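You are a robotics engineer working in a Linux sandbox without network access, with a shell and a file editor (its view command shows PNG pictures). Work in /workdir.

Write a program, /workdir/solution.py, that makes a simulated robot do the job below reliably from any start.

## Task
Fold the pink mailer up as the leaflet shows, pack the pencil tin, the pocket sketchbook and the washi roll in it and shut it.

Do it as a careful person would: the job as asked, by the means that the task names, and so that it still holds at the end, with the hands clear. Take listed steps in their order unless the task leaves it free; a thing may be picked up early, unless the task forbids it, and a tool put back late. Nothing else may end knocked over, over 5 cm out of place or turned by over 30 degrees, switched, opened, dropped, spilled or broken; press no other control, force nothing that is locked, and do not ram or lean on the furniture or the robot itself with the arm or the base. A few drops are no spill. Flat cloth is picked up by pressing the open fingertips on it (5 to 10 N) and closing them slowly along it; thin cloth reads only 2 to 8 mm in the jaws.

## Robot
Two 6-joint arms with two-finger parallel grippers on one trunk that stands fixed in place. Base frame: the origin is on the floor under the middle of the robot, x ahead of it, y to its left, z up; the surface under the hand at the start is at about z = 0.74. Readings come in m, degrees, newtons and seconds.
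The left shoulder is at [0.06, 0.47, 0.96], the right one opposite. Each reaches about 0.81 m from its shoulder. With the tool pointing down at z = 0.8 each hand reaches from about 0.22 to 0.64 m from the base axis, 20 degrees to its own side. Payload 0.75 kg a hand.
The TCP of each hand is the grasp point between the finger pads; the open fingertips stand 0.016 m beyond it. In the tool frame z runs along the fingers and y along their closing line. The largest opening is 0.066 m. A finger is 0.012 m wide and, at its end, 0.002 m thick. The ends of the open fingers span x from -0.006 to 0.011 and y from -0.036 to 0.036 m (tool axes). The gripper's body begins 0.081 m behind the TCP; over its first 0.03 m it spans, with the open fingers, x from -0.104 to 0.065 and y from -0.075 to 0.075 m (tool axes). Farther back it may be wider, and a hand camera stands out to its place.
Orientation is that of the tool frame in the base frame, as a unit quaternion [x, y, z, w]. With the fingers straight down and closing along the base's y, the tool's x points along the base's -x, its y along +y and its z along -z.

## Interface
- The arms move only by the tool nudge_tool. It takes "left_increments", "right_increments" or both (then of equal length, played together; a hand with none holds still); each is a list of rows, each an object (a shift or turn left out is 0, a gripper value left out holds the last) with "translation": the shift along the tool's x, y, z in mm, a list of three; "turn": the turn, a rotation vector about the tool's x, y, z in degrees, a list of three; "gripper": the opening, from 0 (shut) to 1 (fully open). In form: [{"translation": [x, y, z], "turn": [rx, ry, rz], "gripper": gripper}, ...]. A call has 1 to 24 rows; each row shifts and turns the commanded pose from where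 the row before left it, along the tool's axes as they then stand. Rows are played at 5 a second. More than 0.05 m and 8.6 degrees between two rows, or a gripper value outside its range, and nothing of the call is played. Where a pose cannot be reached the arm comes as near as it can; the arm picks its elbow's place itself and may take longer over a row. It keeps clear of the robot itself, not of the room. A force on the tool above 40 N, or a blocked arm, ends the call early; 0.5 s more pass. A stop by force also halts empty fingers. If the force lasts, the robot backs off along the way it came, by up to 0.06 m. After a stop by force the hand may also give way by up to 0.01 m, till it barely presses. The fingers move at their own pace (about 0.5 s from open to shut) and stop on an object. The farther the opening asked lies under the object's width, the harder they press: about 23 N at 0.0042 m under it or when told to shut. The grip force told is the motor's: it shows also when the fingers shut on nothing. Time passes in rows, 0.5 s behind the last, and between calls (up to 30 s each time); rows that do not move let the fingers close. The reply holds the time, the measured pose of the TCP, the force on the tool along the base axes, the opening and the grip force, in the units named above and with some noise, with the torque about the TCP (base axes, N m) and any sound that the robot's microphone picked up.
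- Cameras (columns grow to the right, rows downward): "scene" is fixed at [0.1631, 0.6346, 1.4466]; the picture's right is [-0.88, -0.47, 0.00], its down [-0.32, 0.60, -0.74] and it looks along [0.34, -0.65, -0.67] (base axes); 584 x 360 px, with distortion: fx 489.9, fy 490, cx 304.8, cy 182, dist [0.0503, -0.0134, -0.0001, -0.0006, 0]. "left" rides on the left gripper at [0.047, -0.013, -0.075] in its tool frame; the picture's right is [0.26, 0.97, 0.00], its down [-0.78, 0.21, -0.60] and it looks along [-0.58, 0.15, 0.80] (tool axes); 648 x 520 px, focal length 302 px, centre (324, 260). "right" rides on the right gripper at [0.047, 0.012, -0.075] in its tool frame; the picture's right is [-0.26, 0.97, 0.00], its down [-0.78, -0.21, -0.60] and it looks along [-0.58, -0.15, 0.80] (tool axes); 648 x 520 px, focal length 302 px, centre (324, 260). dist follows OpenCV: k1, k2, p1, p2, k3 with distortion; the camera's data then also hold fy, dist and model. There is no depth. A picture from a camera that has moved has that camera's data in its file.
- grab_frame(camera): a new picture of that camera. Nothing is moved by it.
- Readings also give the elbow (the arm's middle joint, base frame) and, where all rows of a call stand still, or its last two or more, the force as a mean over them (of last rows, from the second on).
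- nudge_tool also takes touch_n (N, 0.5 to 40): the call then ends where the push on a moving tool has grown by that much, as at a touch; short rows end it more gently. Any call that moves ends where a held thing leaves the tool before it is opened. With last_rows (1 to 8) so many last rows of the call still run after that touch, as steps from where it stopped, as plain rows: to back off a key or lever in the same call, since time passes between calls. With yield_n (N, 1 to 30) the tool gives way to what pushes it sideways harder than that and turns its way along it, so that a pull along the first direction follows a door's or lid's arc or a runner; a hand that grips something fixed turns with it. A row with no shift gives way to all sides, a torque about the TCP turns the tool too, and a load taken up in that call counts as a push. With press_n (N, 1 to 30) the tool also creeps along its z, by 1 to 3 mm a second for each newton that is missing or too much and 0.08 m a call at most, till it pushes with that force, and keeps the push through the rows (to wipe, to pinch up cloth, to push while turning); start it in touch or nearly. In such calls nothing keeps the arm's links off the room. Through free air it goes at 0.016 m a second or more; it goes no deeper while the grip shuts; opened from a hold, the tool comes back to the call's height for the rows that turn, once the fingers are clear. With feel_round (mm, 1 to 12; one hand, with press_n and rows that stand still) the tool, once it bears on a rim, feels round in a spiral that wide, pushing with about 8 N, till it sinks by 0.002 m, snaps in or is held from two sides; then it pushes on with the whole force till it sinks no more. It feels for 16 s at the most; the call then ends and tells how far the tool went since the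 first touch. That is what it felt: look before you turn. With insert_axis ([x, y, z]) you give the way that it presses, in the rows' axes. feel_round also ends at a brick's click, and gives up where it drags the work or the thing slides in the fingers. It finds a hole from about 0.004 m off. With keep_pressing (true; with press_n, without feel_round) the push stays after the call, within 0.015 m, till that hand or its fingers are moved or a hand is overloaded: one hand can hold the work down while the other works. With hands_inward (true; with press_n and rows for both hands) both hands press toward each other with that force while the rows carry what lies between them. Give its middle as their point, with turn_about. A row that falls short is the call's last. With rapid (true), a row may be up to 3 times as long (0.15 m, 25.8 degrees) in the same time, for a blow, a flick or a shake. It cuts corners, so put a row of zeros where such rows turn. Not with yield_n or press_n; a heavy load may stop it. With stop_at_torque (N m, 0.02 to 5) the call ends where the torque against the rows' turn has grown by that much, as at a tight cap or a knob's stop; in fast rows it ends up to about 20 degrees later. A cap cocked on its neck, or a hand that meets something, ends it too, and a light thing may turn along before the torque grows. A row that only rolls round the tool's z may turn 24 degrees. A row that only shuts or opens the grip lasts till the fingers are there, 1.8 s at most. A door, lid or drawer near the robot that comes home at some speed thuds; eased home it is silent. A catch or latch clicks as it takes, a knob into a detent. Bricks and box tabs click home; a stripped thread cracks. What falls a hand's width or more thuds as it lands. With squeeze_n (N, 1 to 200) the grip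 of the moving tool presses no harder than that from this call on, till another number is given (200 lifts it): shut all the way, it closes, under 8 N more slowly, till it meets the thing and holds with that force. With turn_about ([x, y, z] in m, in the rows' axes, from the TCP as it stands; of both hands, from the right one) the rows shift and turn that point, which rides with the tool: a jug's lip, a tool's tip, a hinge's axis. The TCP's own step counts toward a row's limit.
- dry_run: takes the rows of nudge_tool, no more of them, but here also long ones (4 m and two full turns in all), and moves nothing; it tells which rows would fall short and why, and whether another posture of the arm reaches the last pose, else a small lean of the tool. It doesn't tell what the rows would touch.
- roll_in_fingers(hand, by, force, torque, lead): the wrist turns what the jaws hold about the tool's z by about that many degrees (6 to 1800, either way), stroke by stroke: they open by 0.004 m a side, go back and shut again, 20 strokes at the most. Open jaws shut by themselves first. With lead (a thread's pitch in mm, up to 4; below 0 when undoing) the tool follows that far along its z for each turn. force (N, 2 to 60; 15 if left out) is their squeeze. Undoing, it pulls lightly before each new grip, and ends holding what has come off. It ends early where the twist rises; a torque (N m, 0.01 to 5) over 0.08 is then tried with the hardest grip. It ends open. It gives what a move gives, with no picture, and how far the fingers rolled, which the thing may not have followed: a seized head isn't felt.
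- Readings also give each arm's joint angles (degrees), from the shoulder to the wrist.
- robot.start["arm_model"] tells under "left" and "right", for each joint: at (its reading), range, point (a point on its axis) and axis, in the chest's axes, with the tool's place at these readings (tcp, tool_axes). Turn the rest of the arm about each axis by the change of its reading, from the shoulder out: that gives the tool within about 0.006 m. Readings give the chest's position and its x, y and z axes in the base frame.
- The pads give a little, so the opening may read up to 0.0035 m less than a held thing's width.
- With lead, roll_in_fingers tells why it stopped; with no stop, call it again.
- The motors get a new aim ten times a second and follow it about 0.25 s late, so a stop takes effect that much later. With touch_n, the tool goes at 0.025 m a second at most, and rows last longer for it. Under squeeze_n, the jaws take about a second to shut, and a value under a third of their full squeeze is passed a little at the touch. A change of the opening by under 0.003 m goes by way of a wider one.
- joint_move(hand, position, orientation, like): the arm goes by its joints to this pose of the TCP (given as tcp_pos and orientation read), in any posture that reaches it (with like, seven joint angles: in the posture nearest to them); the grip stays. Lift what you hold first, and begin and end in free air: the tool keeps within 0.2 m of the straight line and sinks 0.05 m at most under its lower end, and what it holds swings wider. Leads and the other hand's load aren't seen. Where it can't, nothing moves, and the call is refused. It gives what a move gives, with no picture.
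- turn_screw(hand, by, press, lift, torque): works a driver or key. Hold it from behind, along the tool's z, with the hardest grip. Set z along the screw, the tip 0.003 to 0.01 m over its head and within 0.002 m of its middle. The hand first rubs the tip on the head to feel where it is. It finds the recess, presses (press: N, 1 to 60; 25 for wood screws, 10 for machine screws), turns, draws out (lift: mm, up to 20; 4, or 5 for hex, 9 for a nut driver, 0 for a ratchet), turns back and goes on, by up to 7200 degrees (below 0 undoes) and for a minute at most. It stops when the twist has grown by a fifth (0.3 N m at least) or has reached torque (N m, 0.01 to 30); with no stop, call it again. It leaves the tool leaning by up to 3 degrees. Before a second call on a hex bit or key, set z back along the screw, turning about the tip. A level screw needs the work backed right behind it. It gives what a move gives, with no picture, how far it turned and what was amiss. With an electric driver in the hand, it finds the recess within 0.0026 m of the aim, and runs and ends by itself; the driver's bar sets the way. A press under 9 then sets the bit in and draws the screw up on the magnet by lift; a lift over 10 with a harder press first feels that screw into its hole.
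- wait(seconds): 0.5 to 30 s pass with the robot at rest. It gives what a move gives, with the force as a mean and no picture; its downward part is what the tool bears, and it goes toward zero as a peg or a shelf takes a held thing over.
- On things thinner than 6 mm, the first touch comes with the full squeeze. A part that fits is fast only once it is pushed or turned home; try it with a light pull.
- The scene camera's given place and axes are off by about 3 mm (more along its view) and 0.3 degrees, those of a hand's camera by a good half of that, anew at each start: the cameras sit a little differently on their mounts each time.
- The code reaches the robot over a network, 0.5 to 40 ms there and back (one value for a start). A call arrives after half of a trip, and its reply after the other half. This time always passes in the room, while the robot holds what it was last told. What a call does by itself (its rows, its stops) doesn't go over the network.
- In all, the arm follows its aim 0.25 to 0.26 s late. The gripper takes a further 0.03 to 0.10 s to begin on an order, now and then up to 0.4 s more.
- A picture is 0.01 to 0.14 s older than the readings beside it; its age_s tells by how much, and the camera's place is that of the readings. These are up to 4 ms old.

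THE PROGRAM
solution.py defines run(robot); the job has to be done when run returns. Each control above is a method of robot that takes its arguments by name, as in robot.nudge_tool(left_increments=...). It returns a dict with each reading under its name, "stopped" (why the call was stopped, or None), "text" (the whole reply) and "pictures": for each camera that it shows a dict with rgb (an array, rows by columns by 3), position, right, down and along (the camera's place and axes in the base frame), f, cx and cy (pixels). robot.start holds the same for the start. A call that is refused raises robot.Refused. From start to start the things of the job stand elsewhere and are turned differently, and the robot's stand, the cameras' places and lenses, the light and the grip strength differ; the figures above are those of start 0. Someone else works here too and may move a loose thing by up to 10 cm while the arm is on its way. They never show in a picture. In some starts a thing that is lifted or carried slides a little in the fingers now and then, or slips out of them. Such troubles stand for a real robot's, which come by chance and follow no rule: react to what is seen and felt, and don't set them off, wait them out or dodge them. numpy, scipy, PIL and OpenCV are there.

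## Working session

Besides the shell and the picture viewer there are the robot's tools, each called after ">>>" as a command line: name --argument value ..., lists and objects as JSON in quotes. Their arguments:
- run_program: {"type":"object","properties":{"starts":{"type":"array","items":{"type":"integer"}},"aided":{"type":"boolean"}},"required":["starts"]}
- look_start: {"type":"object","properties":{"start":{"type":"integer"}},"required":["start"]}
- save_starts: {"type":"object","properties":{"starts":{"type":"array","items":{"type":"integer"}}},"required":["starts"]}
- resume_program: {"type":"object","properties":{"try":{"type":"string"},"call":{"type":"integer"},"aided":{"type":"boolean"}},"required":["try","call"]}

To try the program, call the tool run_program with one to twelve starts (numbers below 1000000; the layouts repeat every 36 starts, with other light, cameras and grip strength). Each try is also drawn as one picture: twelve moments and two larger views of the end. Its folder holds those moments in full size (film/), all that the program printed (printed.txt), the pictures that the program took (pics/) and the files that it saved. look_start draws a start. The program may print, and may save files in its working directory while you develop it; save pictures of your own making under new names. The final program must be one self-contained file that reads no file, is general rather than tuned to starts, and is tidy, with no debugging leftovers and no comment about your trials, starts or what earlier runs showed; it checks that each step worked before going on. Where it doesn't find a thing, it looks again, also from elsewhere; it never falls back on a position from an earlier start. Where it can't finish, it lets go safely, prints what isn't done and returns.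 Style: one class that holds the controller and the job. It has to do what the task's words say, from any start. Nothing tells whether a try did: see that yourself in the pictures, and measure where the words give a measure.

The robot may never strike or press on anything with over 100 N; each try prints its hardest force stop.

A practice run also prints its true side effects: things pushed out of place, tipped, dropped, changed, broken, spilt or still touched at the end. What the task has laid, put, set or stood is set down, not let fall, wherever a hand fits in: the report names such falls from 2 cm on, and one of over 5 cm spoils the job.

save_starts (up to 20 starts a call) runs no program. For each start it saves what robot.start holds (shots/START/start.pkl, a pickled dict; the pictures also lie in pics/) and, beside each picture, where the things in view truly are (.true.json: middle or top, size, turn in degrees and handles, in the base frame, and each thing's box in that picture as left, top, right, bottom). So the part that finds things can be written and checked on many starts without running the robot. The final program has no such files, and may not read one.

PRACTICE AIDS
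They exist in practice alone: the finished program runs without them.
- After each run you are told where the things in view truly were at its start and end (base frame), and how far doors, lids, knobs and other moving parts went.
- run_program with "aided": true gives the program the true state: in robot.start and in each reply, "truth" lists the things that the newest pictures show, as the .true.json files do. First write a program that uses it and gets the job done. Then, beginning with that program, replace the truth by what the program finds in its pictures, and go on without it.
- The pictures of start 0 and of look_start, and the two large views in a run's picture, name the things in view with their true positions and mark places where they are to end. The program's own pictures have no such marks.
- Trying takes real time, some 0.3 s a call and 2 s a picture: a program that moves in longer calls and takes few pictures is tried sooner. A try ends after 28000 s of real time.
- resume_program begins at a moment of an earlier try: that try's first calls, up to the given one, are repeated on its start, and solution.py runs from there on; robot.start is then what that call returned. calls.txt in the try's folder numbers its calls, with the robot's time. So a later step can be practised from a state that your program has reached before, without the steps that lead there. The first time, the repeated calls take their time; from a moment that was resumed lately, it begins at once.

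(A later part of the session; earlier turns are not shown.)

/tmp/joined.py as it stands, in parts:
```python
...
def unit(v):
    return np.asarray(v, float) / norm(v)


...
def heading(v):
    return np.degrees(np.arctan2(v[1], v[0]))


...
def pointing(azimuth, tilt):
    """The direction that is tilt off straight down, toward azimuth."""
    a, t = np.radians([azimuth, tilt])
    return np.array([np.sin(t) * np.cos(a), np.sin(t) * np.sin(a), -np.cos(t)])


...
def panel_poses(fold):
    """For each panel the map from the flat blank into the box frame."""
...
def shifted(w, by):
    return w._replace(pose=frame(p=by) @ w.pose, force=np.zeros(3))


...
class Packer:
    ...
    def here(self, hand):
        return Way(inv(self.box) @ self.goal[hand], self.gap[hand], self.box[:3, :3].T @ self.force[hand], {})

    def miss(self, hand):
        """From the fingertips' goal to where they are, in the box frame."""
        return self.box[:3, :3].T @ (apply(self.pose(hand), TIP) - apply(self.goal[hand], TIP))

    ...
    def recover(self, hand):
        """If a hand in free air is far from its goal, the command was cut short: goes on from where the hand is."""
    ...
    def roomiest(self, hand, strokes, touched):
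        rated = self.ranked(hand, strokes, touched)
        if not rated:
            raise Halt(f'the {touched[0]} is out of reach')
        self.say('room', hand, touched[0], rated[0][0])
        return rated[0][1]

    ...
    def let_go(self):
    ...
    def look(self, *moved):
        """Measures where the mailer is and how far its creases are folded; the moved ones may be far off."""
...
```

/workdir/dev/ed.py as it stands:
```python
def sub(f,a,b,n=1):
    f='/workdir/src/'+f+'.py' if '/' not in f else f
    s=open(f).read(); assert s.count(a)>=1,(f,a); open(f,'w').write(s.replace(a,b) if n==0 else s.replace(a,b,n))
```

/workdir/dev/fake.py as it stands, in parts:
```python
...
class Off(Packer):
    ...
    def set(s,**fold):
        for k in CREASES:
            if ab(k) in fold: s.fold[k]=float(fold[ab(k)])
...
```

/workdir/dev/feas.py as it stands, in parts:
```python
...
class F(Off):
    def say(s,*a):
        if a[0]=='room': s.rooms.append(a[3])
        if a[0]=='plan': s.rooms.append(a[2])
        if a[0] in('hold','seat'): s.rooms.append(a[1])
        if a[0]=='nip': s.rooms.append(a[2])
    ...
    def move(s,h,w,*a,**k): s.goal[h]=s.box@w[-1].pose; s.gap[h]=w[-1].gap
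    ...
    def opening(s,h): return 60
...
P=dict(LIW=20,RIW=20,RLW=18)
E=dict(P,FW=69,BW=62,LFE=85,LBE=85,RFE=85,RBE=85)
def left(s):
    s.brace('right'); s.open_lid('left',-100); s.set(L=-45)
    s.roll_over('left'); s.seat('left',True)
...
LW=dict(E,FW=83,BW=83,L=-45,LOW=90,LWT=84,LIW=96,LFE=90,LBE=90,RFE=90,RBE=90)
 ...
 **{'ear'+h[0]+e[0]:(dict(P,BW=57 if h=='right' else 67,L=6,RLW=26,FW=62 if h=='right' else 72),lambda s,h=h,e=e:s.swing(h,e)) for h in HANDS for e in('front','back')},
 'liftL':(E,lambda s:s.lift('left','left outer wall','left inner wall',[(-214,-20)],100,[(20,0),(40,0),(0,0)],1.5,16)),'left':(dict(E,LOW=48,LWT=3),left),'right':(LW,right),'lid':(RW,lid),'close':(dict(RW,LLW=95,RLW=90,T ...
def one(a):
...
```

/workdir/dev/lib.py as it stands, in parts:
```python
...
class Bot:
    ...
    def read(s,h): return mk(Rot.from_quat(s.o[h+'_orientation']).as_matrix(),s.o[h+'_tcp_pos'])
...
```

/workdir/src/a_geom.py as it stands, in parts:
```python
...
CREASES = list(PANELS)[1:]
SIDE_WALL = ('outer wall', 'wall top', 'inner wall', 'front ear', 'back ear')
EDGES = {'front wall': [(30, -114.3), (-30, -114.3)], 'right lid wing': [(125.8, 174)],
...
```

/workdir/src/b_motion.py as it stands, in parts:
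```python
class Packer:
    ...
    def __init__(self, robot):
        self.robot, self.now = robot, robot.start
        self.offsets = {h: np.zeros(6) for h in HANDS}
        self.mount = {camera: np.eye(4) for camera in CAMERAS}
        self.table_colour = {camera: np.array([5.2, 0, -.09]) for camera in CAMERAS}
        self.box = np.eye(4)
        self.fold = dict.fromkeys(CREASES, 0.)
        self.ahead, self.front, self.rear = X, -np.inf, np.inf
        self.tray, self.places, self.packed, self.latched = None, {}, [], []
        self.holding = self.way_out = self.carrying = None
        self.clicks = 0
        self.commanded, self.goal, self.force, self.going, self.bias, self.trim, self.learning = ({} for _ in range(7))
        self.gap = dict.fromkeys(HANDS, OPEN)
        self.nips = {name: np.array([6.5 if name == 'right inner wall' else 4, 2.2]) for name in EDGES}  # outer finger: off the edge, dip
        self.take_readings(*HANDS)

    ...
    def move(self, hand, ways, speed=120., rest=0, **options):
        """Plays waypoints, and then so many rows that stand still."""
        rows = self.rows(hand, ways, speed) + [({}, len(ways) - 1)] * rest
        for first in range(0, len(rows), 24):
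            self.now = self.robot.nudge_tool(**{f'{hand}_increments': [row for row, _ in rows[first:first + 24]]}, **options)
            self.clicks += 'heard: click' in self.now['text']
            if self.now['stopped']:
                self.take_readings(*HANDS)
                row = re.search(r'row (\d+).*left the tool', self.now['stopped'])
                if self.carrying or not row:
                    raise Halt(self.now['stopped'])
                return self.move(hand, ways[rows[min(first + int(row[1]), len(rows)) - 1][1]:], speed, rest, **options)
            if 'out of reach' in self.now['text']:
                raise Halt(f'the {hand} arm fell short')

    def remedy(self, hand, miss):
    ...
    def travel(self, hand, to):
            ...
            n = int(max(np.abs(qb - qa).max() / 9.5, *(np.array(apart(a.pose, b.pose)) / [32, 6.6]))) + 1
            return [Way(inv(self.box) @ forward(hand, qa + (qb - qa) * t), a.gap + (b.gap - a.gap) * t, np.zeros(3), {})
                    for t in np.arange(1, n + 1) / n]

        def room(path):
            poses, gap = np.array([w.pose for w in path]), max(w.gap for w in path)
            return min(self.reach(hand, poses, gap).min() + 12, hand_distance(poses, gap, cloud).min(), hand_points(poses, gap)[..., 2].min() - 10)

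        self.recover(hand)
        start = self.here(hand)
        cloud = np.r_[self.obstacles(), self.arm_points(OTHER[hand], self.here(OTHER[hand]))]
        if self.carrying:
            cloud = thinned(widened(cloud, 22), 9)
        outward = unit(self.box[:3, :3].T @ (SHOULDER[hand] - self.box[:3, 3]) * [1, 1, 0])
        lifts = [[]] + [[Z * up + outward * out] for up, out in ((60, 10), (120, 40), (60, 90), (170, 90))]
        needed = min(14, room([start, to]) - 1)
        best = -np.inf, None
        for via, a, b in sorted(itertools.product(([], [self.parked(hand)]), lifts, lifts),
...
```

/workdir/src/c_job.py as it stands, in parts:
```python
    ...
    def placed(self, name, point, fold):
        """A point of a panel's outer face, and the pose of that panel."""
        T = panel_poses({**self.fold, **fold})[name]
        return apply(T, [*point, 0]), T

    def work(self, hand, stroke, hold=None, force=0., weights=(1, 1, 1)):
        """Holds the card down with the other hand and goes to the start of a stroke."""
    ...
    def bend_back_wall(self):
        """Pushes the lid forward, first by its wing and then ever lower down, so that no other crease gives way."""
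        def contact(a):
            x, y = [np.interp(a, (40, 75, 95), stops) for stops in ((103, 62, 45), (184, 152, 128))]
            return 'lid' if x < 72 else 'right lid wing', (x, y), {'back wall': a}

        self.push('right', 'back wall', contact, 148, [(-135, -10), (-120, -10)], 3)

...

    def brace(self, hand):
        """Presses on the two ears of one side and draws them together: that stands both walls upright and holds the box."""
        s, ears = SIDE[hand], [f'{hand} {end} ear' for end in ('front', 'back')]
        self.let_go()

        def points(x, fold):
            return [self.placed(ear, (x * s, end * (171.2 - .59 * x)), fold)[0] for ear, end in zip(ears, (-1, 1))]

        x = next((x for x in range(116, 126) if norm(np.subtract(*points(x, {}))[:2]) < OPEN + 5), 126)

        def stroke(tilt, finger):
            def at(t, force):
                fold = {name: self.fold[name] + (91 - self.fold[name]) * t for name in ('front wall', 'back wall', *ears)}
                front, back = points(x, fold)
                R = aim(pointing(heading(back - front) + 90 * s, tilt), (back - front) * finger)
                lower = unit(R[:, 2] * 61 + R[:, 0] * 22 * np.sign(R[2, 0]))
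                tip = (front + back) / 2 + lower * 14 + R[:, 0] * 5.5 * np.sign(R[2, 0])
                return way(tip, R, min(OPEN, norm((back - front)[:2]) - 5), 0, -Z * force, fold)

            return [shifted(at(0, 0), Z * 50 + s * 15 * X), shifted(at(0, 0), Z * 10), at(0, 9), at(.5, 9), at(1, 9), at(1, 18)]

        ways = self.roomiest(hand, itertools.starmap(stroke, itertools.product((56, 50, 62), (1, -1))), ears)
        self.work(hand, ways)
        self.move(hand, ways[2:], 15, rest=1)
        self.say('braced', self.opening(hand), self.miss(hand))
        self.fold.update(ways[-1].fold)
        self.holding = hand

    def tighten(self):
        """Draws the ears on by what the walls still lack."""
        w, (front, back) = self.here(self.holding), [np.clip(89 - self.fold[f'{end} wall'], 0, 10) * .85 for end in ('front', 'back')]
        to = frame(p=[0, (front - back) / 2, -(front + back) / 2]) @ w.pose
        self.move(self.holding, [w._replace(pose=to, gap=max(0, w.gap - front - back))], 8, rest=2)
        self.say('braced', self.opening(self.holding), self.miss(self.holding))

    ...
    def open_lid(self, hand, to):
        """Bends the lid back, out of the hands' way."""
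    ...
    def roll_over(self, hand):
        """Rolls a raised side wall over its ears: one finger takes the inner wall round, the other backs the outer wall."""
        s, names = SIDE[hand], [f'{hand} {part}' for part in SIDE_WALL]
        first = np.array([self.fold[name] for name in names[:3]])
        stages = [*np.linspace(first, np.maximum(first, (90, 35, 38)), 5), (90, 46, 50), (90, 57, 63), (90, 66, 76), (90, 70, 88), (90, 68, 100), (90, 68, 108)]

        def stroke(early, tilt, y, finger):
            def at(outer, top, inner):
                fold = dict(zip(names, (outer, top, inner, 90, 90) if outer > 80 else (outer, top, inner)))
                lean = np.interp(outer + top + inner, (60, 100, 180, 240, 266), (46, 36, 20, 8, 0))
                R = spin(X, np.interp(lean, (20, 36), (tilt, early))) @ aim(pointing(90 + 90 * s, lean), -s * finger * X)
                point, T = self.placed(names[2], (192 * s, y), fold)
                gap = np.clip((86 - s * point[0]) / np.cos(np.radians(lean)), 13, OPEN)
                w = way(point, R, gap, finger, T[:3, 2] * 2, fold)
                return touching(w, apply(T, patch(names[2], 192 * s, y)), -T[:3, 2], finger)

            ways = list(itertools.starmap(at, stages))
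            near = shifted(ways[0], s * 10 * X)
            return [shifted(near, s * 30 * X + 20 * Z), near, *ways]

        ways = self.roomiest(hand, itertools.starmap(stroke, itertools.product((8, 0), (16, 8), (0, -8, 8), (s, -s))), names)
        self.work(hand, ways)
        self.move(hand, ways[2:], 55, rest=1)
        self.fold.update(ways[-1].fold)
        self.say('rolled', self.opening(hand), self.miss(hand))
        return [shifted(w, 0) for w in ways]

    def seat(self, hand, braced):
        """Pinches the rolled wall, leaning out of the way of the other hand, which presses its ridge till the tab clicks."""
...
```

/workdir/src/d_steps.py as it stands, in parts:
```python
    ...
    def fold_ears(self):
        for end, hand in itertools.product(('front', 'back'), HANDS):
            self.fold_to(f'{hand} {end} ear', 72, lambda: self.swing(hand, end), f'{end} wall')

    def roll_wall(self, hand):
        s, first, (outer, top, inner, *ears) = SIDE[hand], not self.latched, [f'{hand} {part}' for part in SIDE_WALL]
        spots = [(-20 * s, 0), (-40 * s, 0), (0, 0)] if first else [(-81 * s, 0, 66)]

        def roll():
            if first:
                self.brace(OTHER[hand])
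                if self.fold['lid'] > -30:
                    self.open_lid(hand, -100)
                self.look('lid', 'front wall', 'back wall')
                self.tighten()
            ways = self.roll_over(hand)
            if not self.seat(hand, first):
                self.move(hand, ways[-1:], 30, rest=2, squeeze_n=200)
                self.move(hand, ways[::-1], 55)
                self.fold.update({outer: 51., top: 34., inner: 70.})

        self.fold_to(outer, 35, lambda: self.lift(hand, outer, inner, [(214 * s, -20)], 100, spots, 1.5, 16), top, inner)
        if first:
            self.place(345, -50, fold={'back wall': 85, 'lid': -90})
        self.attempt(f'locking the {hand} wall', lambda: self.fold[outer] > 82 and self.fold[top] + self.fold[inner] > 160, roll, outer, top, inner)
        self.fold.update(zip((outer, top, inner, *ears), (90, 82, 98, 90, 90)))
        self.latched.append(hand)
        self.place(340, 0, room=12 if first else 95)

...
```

```bash
cd /workdir/dev; python - <<'E'
from ed import sub
sub('b_motion',"""        self.recover(hand)
        start = self.here(hand)""","""        if hand in self.cut_short:
            self.cut_short.remove(hand)
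            self.recover(hand)
        start = self.here(hand)""")
sub('b_motion',"""            if 'out of reach' in self.now['text']:
""","""            if 'out of reach' in self.now['text']:
                self.cut_short.add(hand)
""")
sub('b_motion',"        self.clicks = 0\n","        self.clicks, self.cut_short = 0, set()\n")
src=open('/workdir/src/c_job.py').read()
a=src.index('    def brace(self'); b=src.index('    def tighten')
src=src[:a]+'''    def brace(self, hand, *ends):
        """Presses on the ears of one side and draws them on till their walls stand upright; with both, it goes on holding the box."""
        s, ears, walls = SIDE[hand], [f'{hand} {end} ear' for end in ends], [f'{end} wall' for end in ends]
        self.let_go()

        def points(x, fold):
            found = [self.placed(ear, (x * s, np.sign(PANELS[ear].outline[0, 1]) * (171.2 - .59 * x)), fold)[0] for ear in ears]
            return found[0], found[-1] + Y / 100

        x = next((x for x in range(116, 123) if norm(np.subtract(*points(x, {}))[:2]) < OPEN + 5), 123)

        def stroke(tilt, finger):
            def at(t, force):
                fold = {name: self.fold[name] + (91 - self.fold[name]) * t for name in walls + ears}
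                front, back = points(x, fold)
                R = aim(pointing(heading(back - front) + 90 * s, tilt), (back - front) * finger)
                lower = unit(R[:, 2] * 61 + R[:, 0] * 22 * np.sign(R[2, 0]))
                tip = (front + back) / 2 + lower * 14 + R[:, 0] * 5.5 * np.sign(R[2, 0])
                return way(tip, R, np.clip(norm((back - front)[:2]) - 5, 0, OPEN), 0, -Z * force, fold)

            last = [at(1, 18)] if ends[1:] else [at(.4, 1), shifted(at(.4, 0), Z * 40 + s * 15 * X)]
            return [shifted(at(0, 0), Z * 50 + s * 15 * X), shifted(at(0, 0), Z * 10), at(0, 9), at(.5, 9), at(1, 9), *last]

        ways = self.roomiest(hand, itertools.starmap(stroke, itertools.product((56, 50, 62), (1, -1))), ears)
        self.work(hand, ways)
        self.move(hand, ways[2:5], 15, rest=1)
        self.say('braced', x, self.opening(hand), self.miss(hand))
        self.move(hand, ways[5:], 50)
        self.fold.update(ways[-1].fold)
        if ends[1:]:
            self.holding = hand

'''+src[b:]
open('/workdir/src/c_job.py','w').write(src)
sub('c_job',"""        stages = [*np.linspace(first, np.maximum(first, (90, 35, 38)), 5), (90, 46, 50), (90, 57, 63), (90, 66, 76), (90, 70, 88), (90, 68, 100), (90, 68, 108)]
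""","""        again = first[1:].sum() > 60
        stages = [*np.linspace((first[0], 30, 66), (90, 30, 66), 4)] if again else [*np.linspace(first, np.maximum(first, (90, 35, 38)), 5), (90, 46, 50)]
        stages += [(90, 57, 63), (90, 66, 76), (90, 70, 88), (90, 68, 100), (90, 68, 108)]
""")
sub('c_job',"""                fold = dict(zip(names, (outer, top, inner, 90, 90) if outer > 80 else (outer, top, inner)))
""","""                fold = dict(zip(names, (outer, top, inner, 90, 90) if outer > 80 else (outer, top, inner)))
                if again and outer < 90:
                    w, turn = at(90, top, inner), [panel_poses({**self.fold, names[0]: a})[names[0]] for a in (outer, 90)]
                    return Way(turn[0] @ inv(turn[1]) @ w.pose, OPEN, np.zeros(3), fold)._replace(gap=w.gap)
""")
sub('c_job',"""            near = shifted(ways[0], s * 10 * X)
            return [shifted(near, s * 30 * X + 20 * Z), near, *ways]
""","""            near = shifted(ways[0], s * 10 * X + again * 6 * Z)
            return [shifted(near, s * 30 * X + 20 * Z + again * 10 * Z), near, *ways]
""")
sub('d_steps',"""            if first:
                self.brace(OTHER[hand])
                if self.fold['lid'] > -30:
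                    self.open_lid(hand, -100)
                self.look('lid', 'front wall', 'back wall')
                self.tighten()
            ways = self.roll_over(hand)
            if not self.seat(hand, first):
""","""            if first:
                self.stand_walls(OTHER[hand])
            ways = self.roll_over(hand)
            if norm(self.miss(hand)) > 14 or not self.seat(hand, first):
""")
sub('d_steps',"""    def roll_wall(self, hand):""","""    def stand_walls(self, hand):
        \"\"\"Holds the front and back walls upright by their ears, with the lid bent back.\"\"\"
        slack = [end for end in ENDS if self.fold[f'{end} wall'] < 64]
        for end in slack:
            self.brace(hand, end)
        if slack:
            self.look(*WALLS)
        self.brace(hand, *ENDS)
        self.look(*WALLS)
        if min(map(self.fold.get, WALLS)) < 78:
            raise Halt('the walls did not come upright')
        if self.fold['lid'] > -30:
            self.open_lid(OTHER[hand], -100)
            self.look('lid', *WALLS)
        self.tighten()

    def roll_wall(self, hand):""")
sub('d_steps',"itertools.product(('front', 'back'), HANDS)","itertools.product(ENDS, HANDS)")
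sub('c_job',"""[np.clip(89 - self.fold[f'{end} wall'], 0, 10) * .85 for end in ('front', 'back')]""","""[np.clip(88 - self.fold[wall], 0, 10) * .85 for wall in WALLS]""")
sub('a_geom',"SIDE_WALL = (","ENDS, WALLS = ('front', 'back'), ('front wall', 'back wall')\nSIDE_WALL = (")
sub('c_job',"Way(turn[0] @ inv(turn[1]) @ w.pose, OPEN, np.zeros(3), fold)._replace(gap=w.gap)","Way(turn[0] @ inv(turn[1]) @ w.pose, w.gap, np.zeros(3), fold)")
sub('c_job',"148, [(-135, -10)","156, [(-135, -10)")
E
sed -i "s/s.brace('right');/s.brace('right','front'); s.brace('right','back'); s.brace('right',*ENDS);/" feas.py
python - <<'E'
s=open('/workdir/dev/feas.py').read()
s=s.replace("'right':(LW,right)","'again':(dict(E,LOW=50,LWT=30,LIW=70,L=-45,FW=88,BW=88),lambda s:s.roll_over('left')),'right':(LW,right)").replace("E=dict(P,FW=69,BW=62","E=dict(P,FW=57,BW=57")
open('/workdir/dev/feas.py','w').write(s)
E
python feas.py left,again,back2 "[(345,-50,-90),(345,-120,-90)]"
```

```text
['left', 'again', 'back2'] ['1.0', '0.3', '1.8']
345 -50 -90 : 10,-5,-2,10,10,0 | 8 | 6,10
345 -120 -90 : 10,-5,-2,10,10,0 | 6 | 6,13
```

>>> resume_program --try "097_start20" --call 288 --aided true

```text
start 20: the program ran to its end; ended at 750 s after 155 calls; force stops 0; side effects: none; picture: runs/100_start20/film.png
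truly, at the start (base frame, m): pink mailer middle [0.368, -0.08, 0.741], turned -75.0 degrees; pencil tin middle [0.601, 0.235, 0.754], turned -80.0 degrees; pink mailer inside top [0.371, -0.079, 0.743], turned -75.0 degrees; pocket sketchbook middle [0.447, 0.221, 0.754], turned -1.0 degrees; washi roll middle [0.525, 0.228, 0.754], turned -85.0 degrees; pink mailer right outer wall middle [0.398, -0.191, 0.741], turned to -0.0 degrees (shut 90.0, open 0.0); pink mailer back wall middle [0.448, -0.058, 0.741], turned to -0.0 degrees (shut 90.0, open 0.0); pink mailer right back ear middle [0.473, -0.158, 0.741], turned to 0.0 degrees (shut 90.0, open 0.0); pink mailer front wall middle [0.288, -0.102, 0.741], turned to 0.0 degrees (shut 90.0, open 0.0); pink mailer right wall top middle [0.407, -0.225, 0.741], turned to -0.0 degrees (shut 90.0, open 0.0); pink mailer right front ear middle [0.316, -0.201, 0.741], turned to -0.0 degrees (shut 90.0, open 0.0); pink mailer right inner wall middle [0.416, -0.258, 0.741], turned to -0.0 degrees (shut 90.0, open 0.0); pink mailer lid middle [0.526, -0.037, 0.741], turned to -0.0 degrees (shut 90.0, open 0.0); pink mailer right lid wing middle [0.551, -0.129, 0.741], turned to 0.0 degrees (shut 90.0, open 0.0); pink mailer left back ear middle [0.419, 0.04, 0.741], turned to 0.0 degrees (shut 90.0, open 0.0); pink mailer left outer wall middle [0.337, 0.03, 0.741], turned to -0.0 degrees (shut 90.0, open 0.0)
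truly, at the end (base frame, m): pink mailer middle [0.332, 0.089, 0.763], turned -119.0 degrees; pencil tin middle [0.601, 0.235, 0.754], turned -80.0 degrees; pink mailer inside top [0.336, 0.087, 0.762], turned -119.0 degrees; pocket sketchbook middle [0.447, 0.221, 0.754], turned -1.0 degrees; washi roll middle [0.525, 0.228, 0.754], turned -85.0 degrees; pink mailer left inner wall middle [0.4, 0.157, 0.822], turned to 60.6 degrees (shut 90.0, open 0.0); pink mailer left front ear middle [0.353, 0.171, 0.811], turned to 86.2 degrees (shut 90.0, open 0.0); pink mailer left wall top middle [0.409, 0.186, 0.811], turned to 50.4 degrees (shut 90.0, open 0.0); pink mailer right inner wall middle [0.292, -0.051, 0.833], turned to 29.3 degrees (shut 90.0, open 0.0); pink mailer front wall middle [0.294, 0.11, 0.815], turned to 72.7 degrees (shut 90.0, open 0.0); pink mailer left outer wall middle [0.39, 0.175, 0.785], turned to 51.7 degrees (shut 90.0, open 0.0); pink mailer right lid wing middle [0.418, -0.065, 0.769], turned to 13.2 degrees (shut 90.0, open 0.0); pink mailer left back ear middle [0.424, 0.132, 0.776], turned to 84.3 degrees (shut 90.0, open 0.0); pink mailer right back ear middle [0.346, -0.01, 0.776], turned to 87.6 degrees (shut 90.0, open 0.0); pink mailer right wall top middle [0.285, -0.035, 0.804], turned to 1.4 degrees (shut 90.0, open 0.0); pink mailer lid middle [0.463, 0.018, 0.764], turned to -44.8 degrees (shut 90.0, open 0.0)
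truly, parts that move: pink mailer right outer wall turns from 90 (shut) to 0 (open) degrees: -0 at the start, -0 to 90 on the way, 43.5 at the end; pink mailer back wall turns from 90 (shut) to 0 (open) degrees: -0 at the start, -0 to 84.9 on the way, 56.6 at the end; pink mailer right back ear turns from 90 (shut) to 0 (open) degrees: 0 at the start, 0 to 93.2 on the way, 87.6 at the end; pink mailer front wall turns from 90 (shut) to 0 (open) degrees: 0 at the start, 0 to 92.8 on the way, 72.7 at the end; pink mailer right wall top turns from 90 (shut) to 0 (open) degrees: -0 at the start, -0 to 13.6 on the way, 1.4 at the end; pink mailer right front ear turns from 90 (shut) to 0 (open) degrees: -0 at the start, -0 to 96.2 on the way, 90.5 at the end; pink mailer right inner wall turns from 90 (shut) to 0 (open) degrees: -0 at the start, -0 to 61.8 on the way, 29.3 at the end; pink mailer lid turns from 90 (shut) to 0 (open) degrees: -0 at the start, -98 to 0.6 on the way, -44.8 at the end
```

```bash
cd /workdir; ./f 100_start20
```

```text
294 braced 116 0.0 [0.9 -0.6 0.1] FW=93 BW=58 LFE=89 LBE=84
300 braced 116 0.0 [2.1 8.9 9.5] BW=79 FW=72
306 (334,-52,-90) d(2,-12,-0) FW=73 BW=69 RLW=13
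312 braced 116 22.1 [1. 0.8 0.8] FW=88 BW=83
317 (333,-53,-90) d(0,-0,0) FW=90 BW=83
319 lid [3.2 -1. 3.3]
324 (334,-52,-90) d(-1,1,-0) FW=90 BW=83 L=-53
326 braced 19.9 [-0.9 3.1 2. ] FW=90 BW=84 LFE=89 LBE=84
331 rolled 17.3 [3.3 4.5 8. ] LWT=95 LIW=68 LOW=89 LBE=89 LFE=89 BW=85
331 seat 6.6 [-80. 16. 35.] [0. 71.9 -69.5] [-76. 36. 68.5] [-51.2 -13.7 -84.8] [-85.9 8.2 50.5]
335 pinched 18.6 [4. -1.8 1.3]
337 pinched 17.1 [3.5 -1.5 1.2]
341 released 17.8 [1.2 1. 1.5] LWT=88 LIW=77 LOW=89 LBE=89 LFE=89 BW=83 FW=83
347 press 0 6 [0.5 -2.8 -4.7] LWT=88 LIW=77 LOW=89 LBE=89 LFE=89 BW=83 FW=83
348 press 0 11 [0.4 -2.7 -4.7]
350 press 0 16 [0.4 -2.8 -4.7] LWT=88 LIW=77 LOW=89 LBE=89 LFE=89 BW=83 FW=83
351 press 0 21 [0.5 -2.6 -4.7]
353 press 0 26 [0.3 -2.6 -4.7] LWT=88 LIW=77 LOW=89 LBE=89 LFE=89 BW=83 FW=83
357 press 1.5 6 [1.4 -3.4 -3.9] LWT=88 LIW=77 LOW=89 LBE=89 LFE=89 BW=83 FW=83
358 press 1.5 11 [1.2 -3.2 -3.9]
360 press 1.5 16 [1.3 -3.2 -3.9] LWT=88 LIW=77 LOW=89 LBE=89 LFE=89 BW=83 FW=83
361 press 1.5 21 [1.1 -3.1 -3.9]
363 press 1.5 26 [-0.1 -3.2 -3.7] LWT=88 LIW=77 LOW=89 LBE=89 LFE=89 BW=83 FW=83
374 (338,-52,-90) d(0,4,0) FW=81 LOW=89 LWT=84(!70) LIW=92(!106) RBE=87
380 pinched 1.7 [-0.7 0.1 -3.8]
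389 (337,-1,-90) d(1,-3,0) FW=81 LWT=82(!70) LIW=105 RLW=13 RIW=17
399 pressed [-0.2 -1.8 -1. ] [-0. -1.1 -0.2]
407 (337,-1,-90) d(0,0,-0) LWT=82(!72) ROW=42 RWT=3 RIW=18
413 rolled 13.1 [2. 3.9 3.2] RWT=14 RBE=88 RIW=62 ROW=55 RFE=90 FW=73 BW=69
413 seat 5.8 [80. 8. 35.] [0. 71.9 -69.5] [76. 36. 68.5] [45.9 -26.5 -84.8] [-78.2 33.3 -52.7]
416 pinched 0.2 [1. 0.9 -1.6]
417 pinched 0.2 [1.1 0.9 -1.7]
419 released 0.2 [1.2 0.9 -1.8] RBE=88 RWT=3 RIW=35 ROW=64 BW=62 RFE=90 FW=73
424 press 0 6 [-4.8 -4.1 -13. ] RBE=88 RWT=3 RIW=34 ROW=64 BW=57 RFE=90
428 press 1.5 6 [-2.6 -2.7 -8. ] RBE=88 RWT=3 RIW=34 ROW=64 BW=57 RFE=90
438 (304,39,-79) d(-40,-33,11) FW=69(!73) BW=74(!57) L=-70 LFE=90(!86) LBE=90(!84) LOW=90(!52) LWT=82(!50) LIW=105(!61) RFE=104(!90) RLW=6(!
443 (301,46,-78) d(-8,-2,1) FW=83(!73) BW=80 L=-79(!-45) LFE=90(!86) LBE=90(!84) LOW=90(!52) LWT=82(!50) LIW=105(!61) RFE=114 RBE=105(!88) R
443 HALT the mailer is not seen as it should be
```

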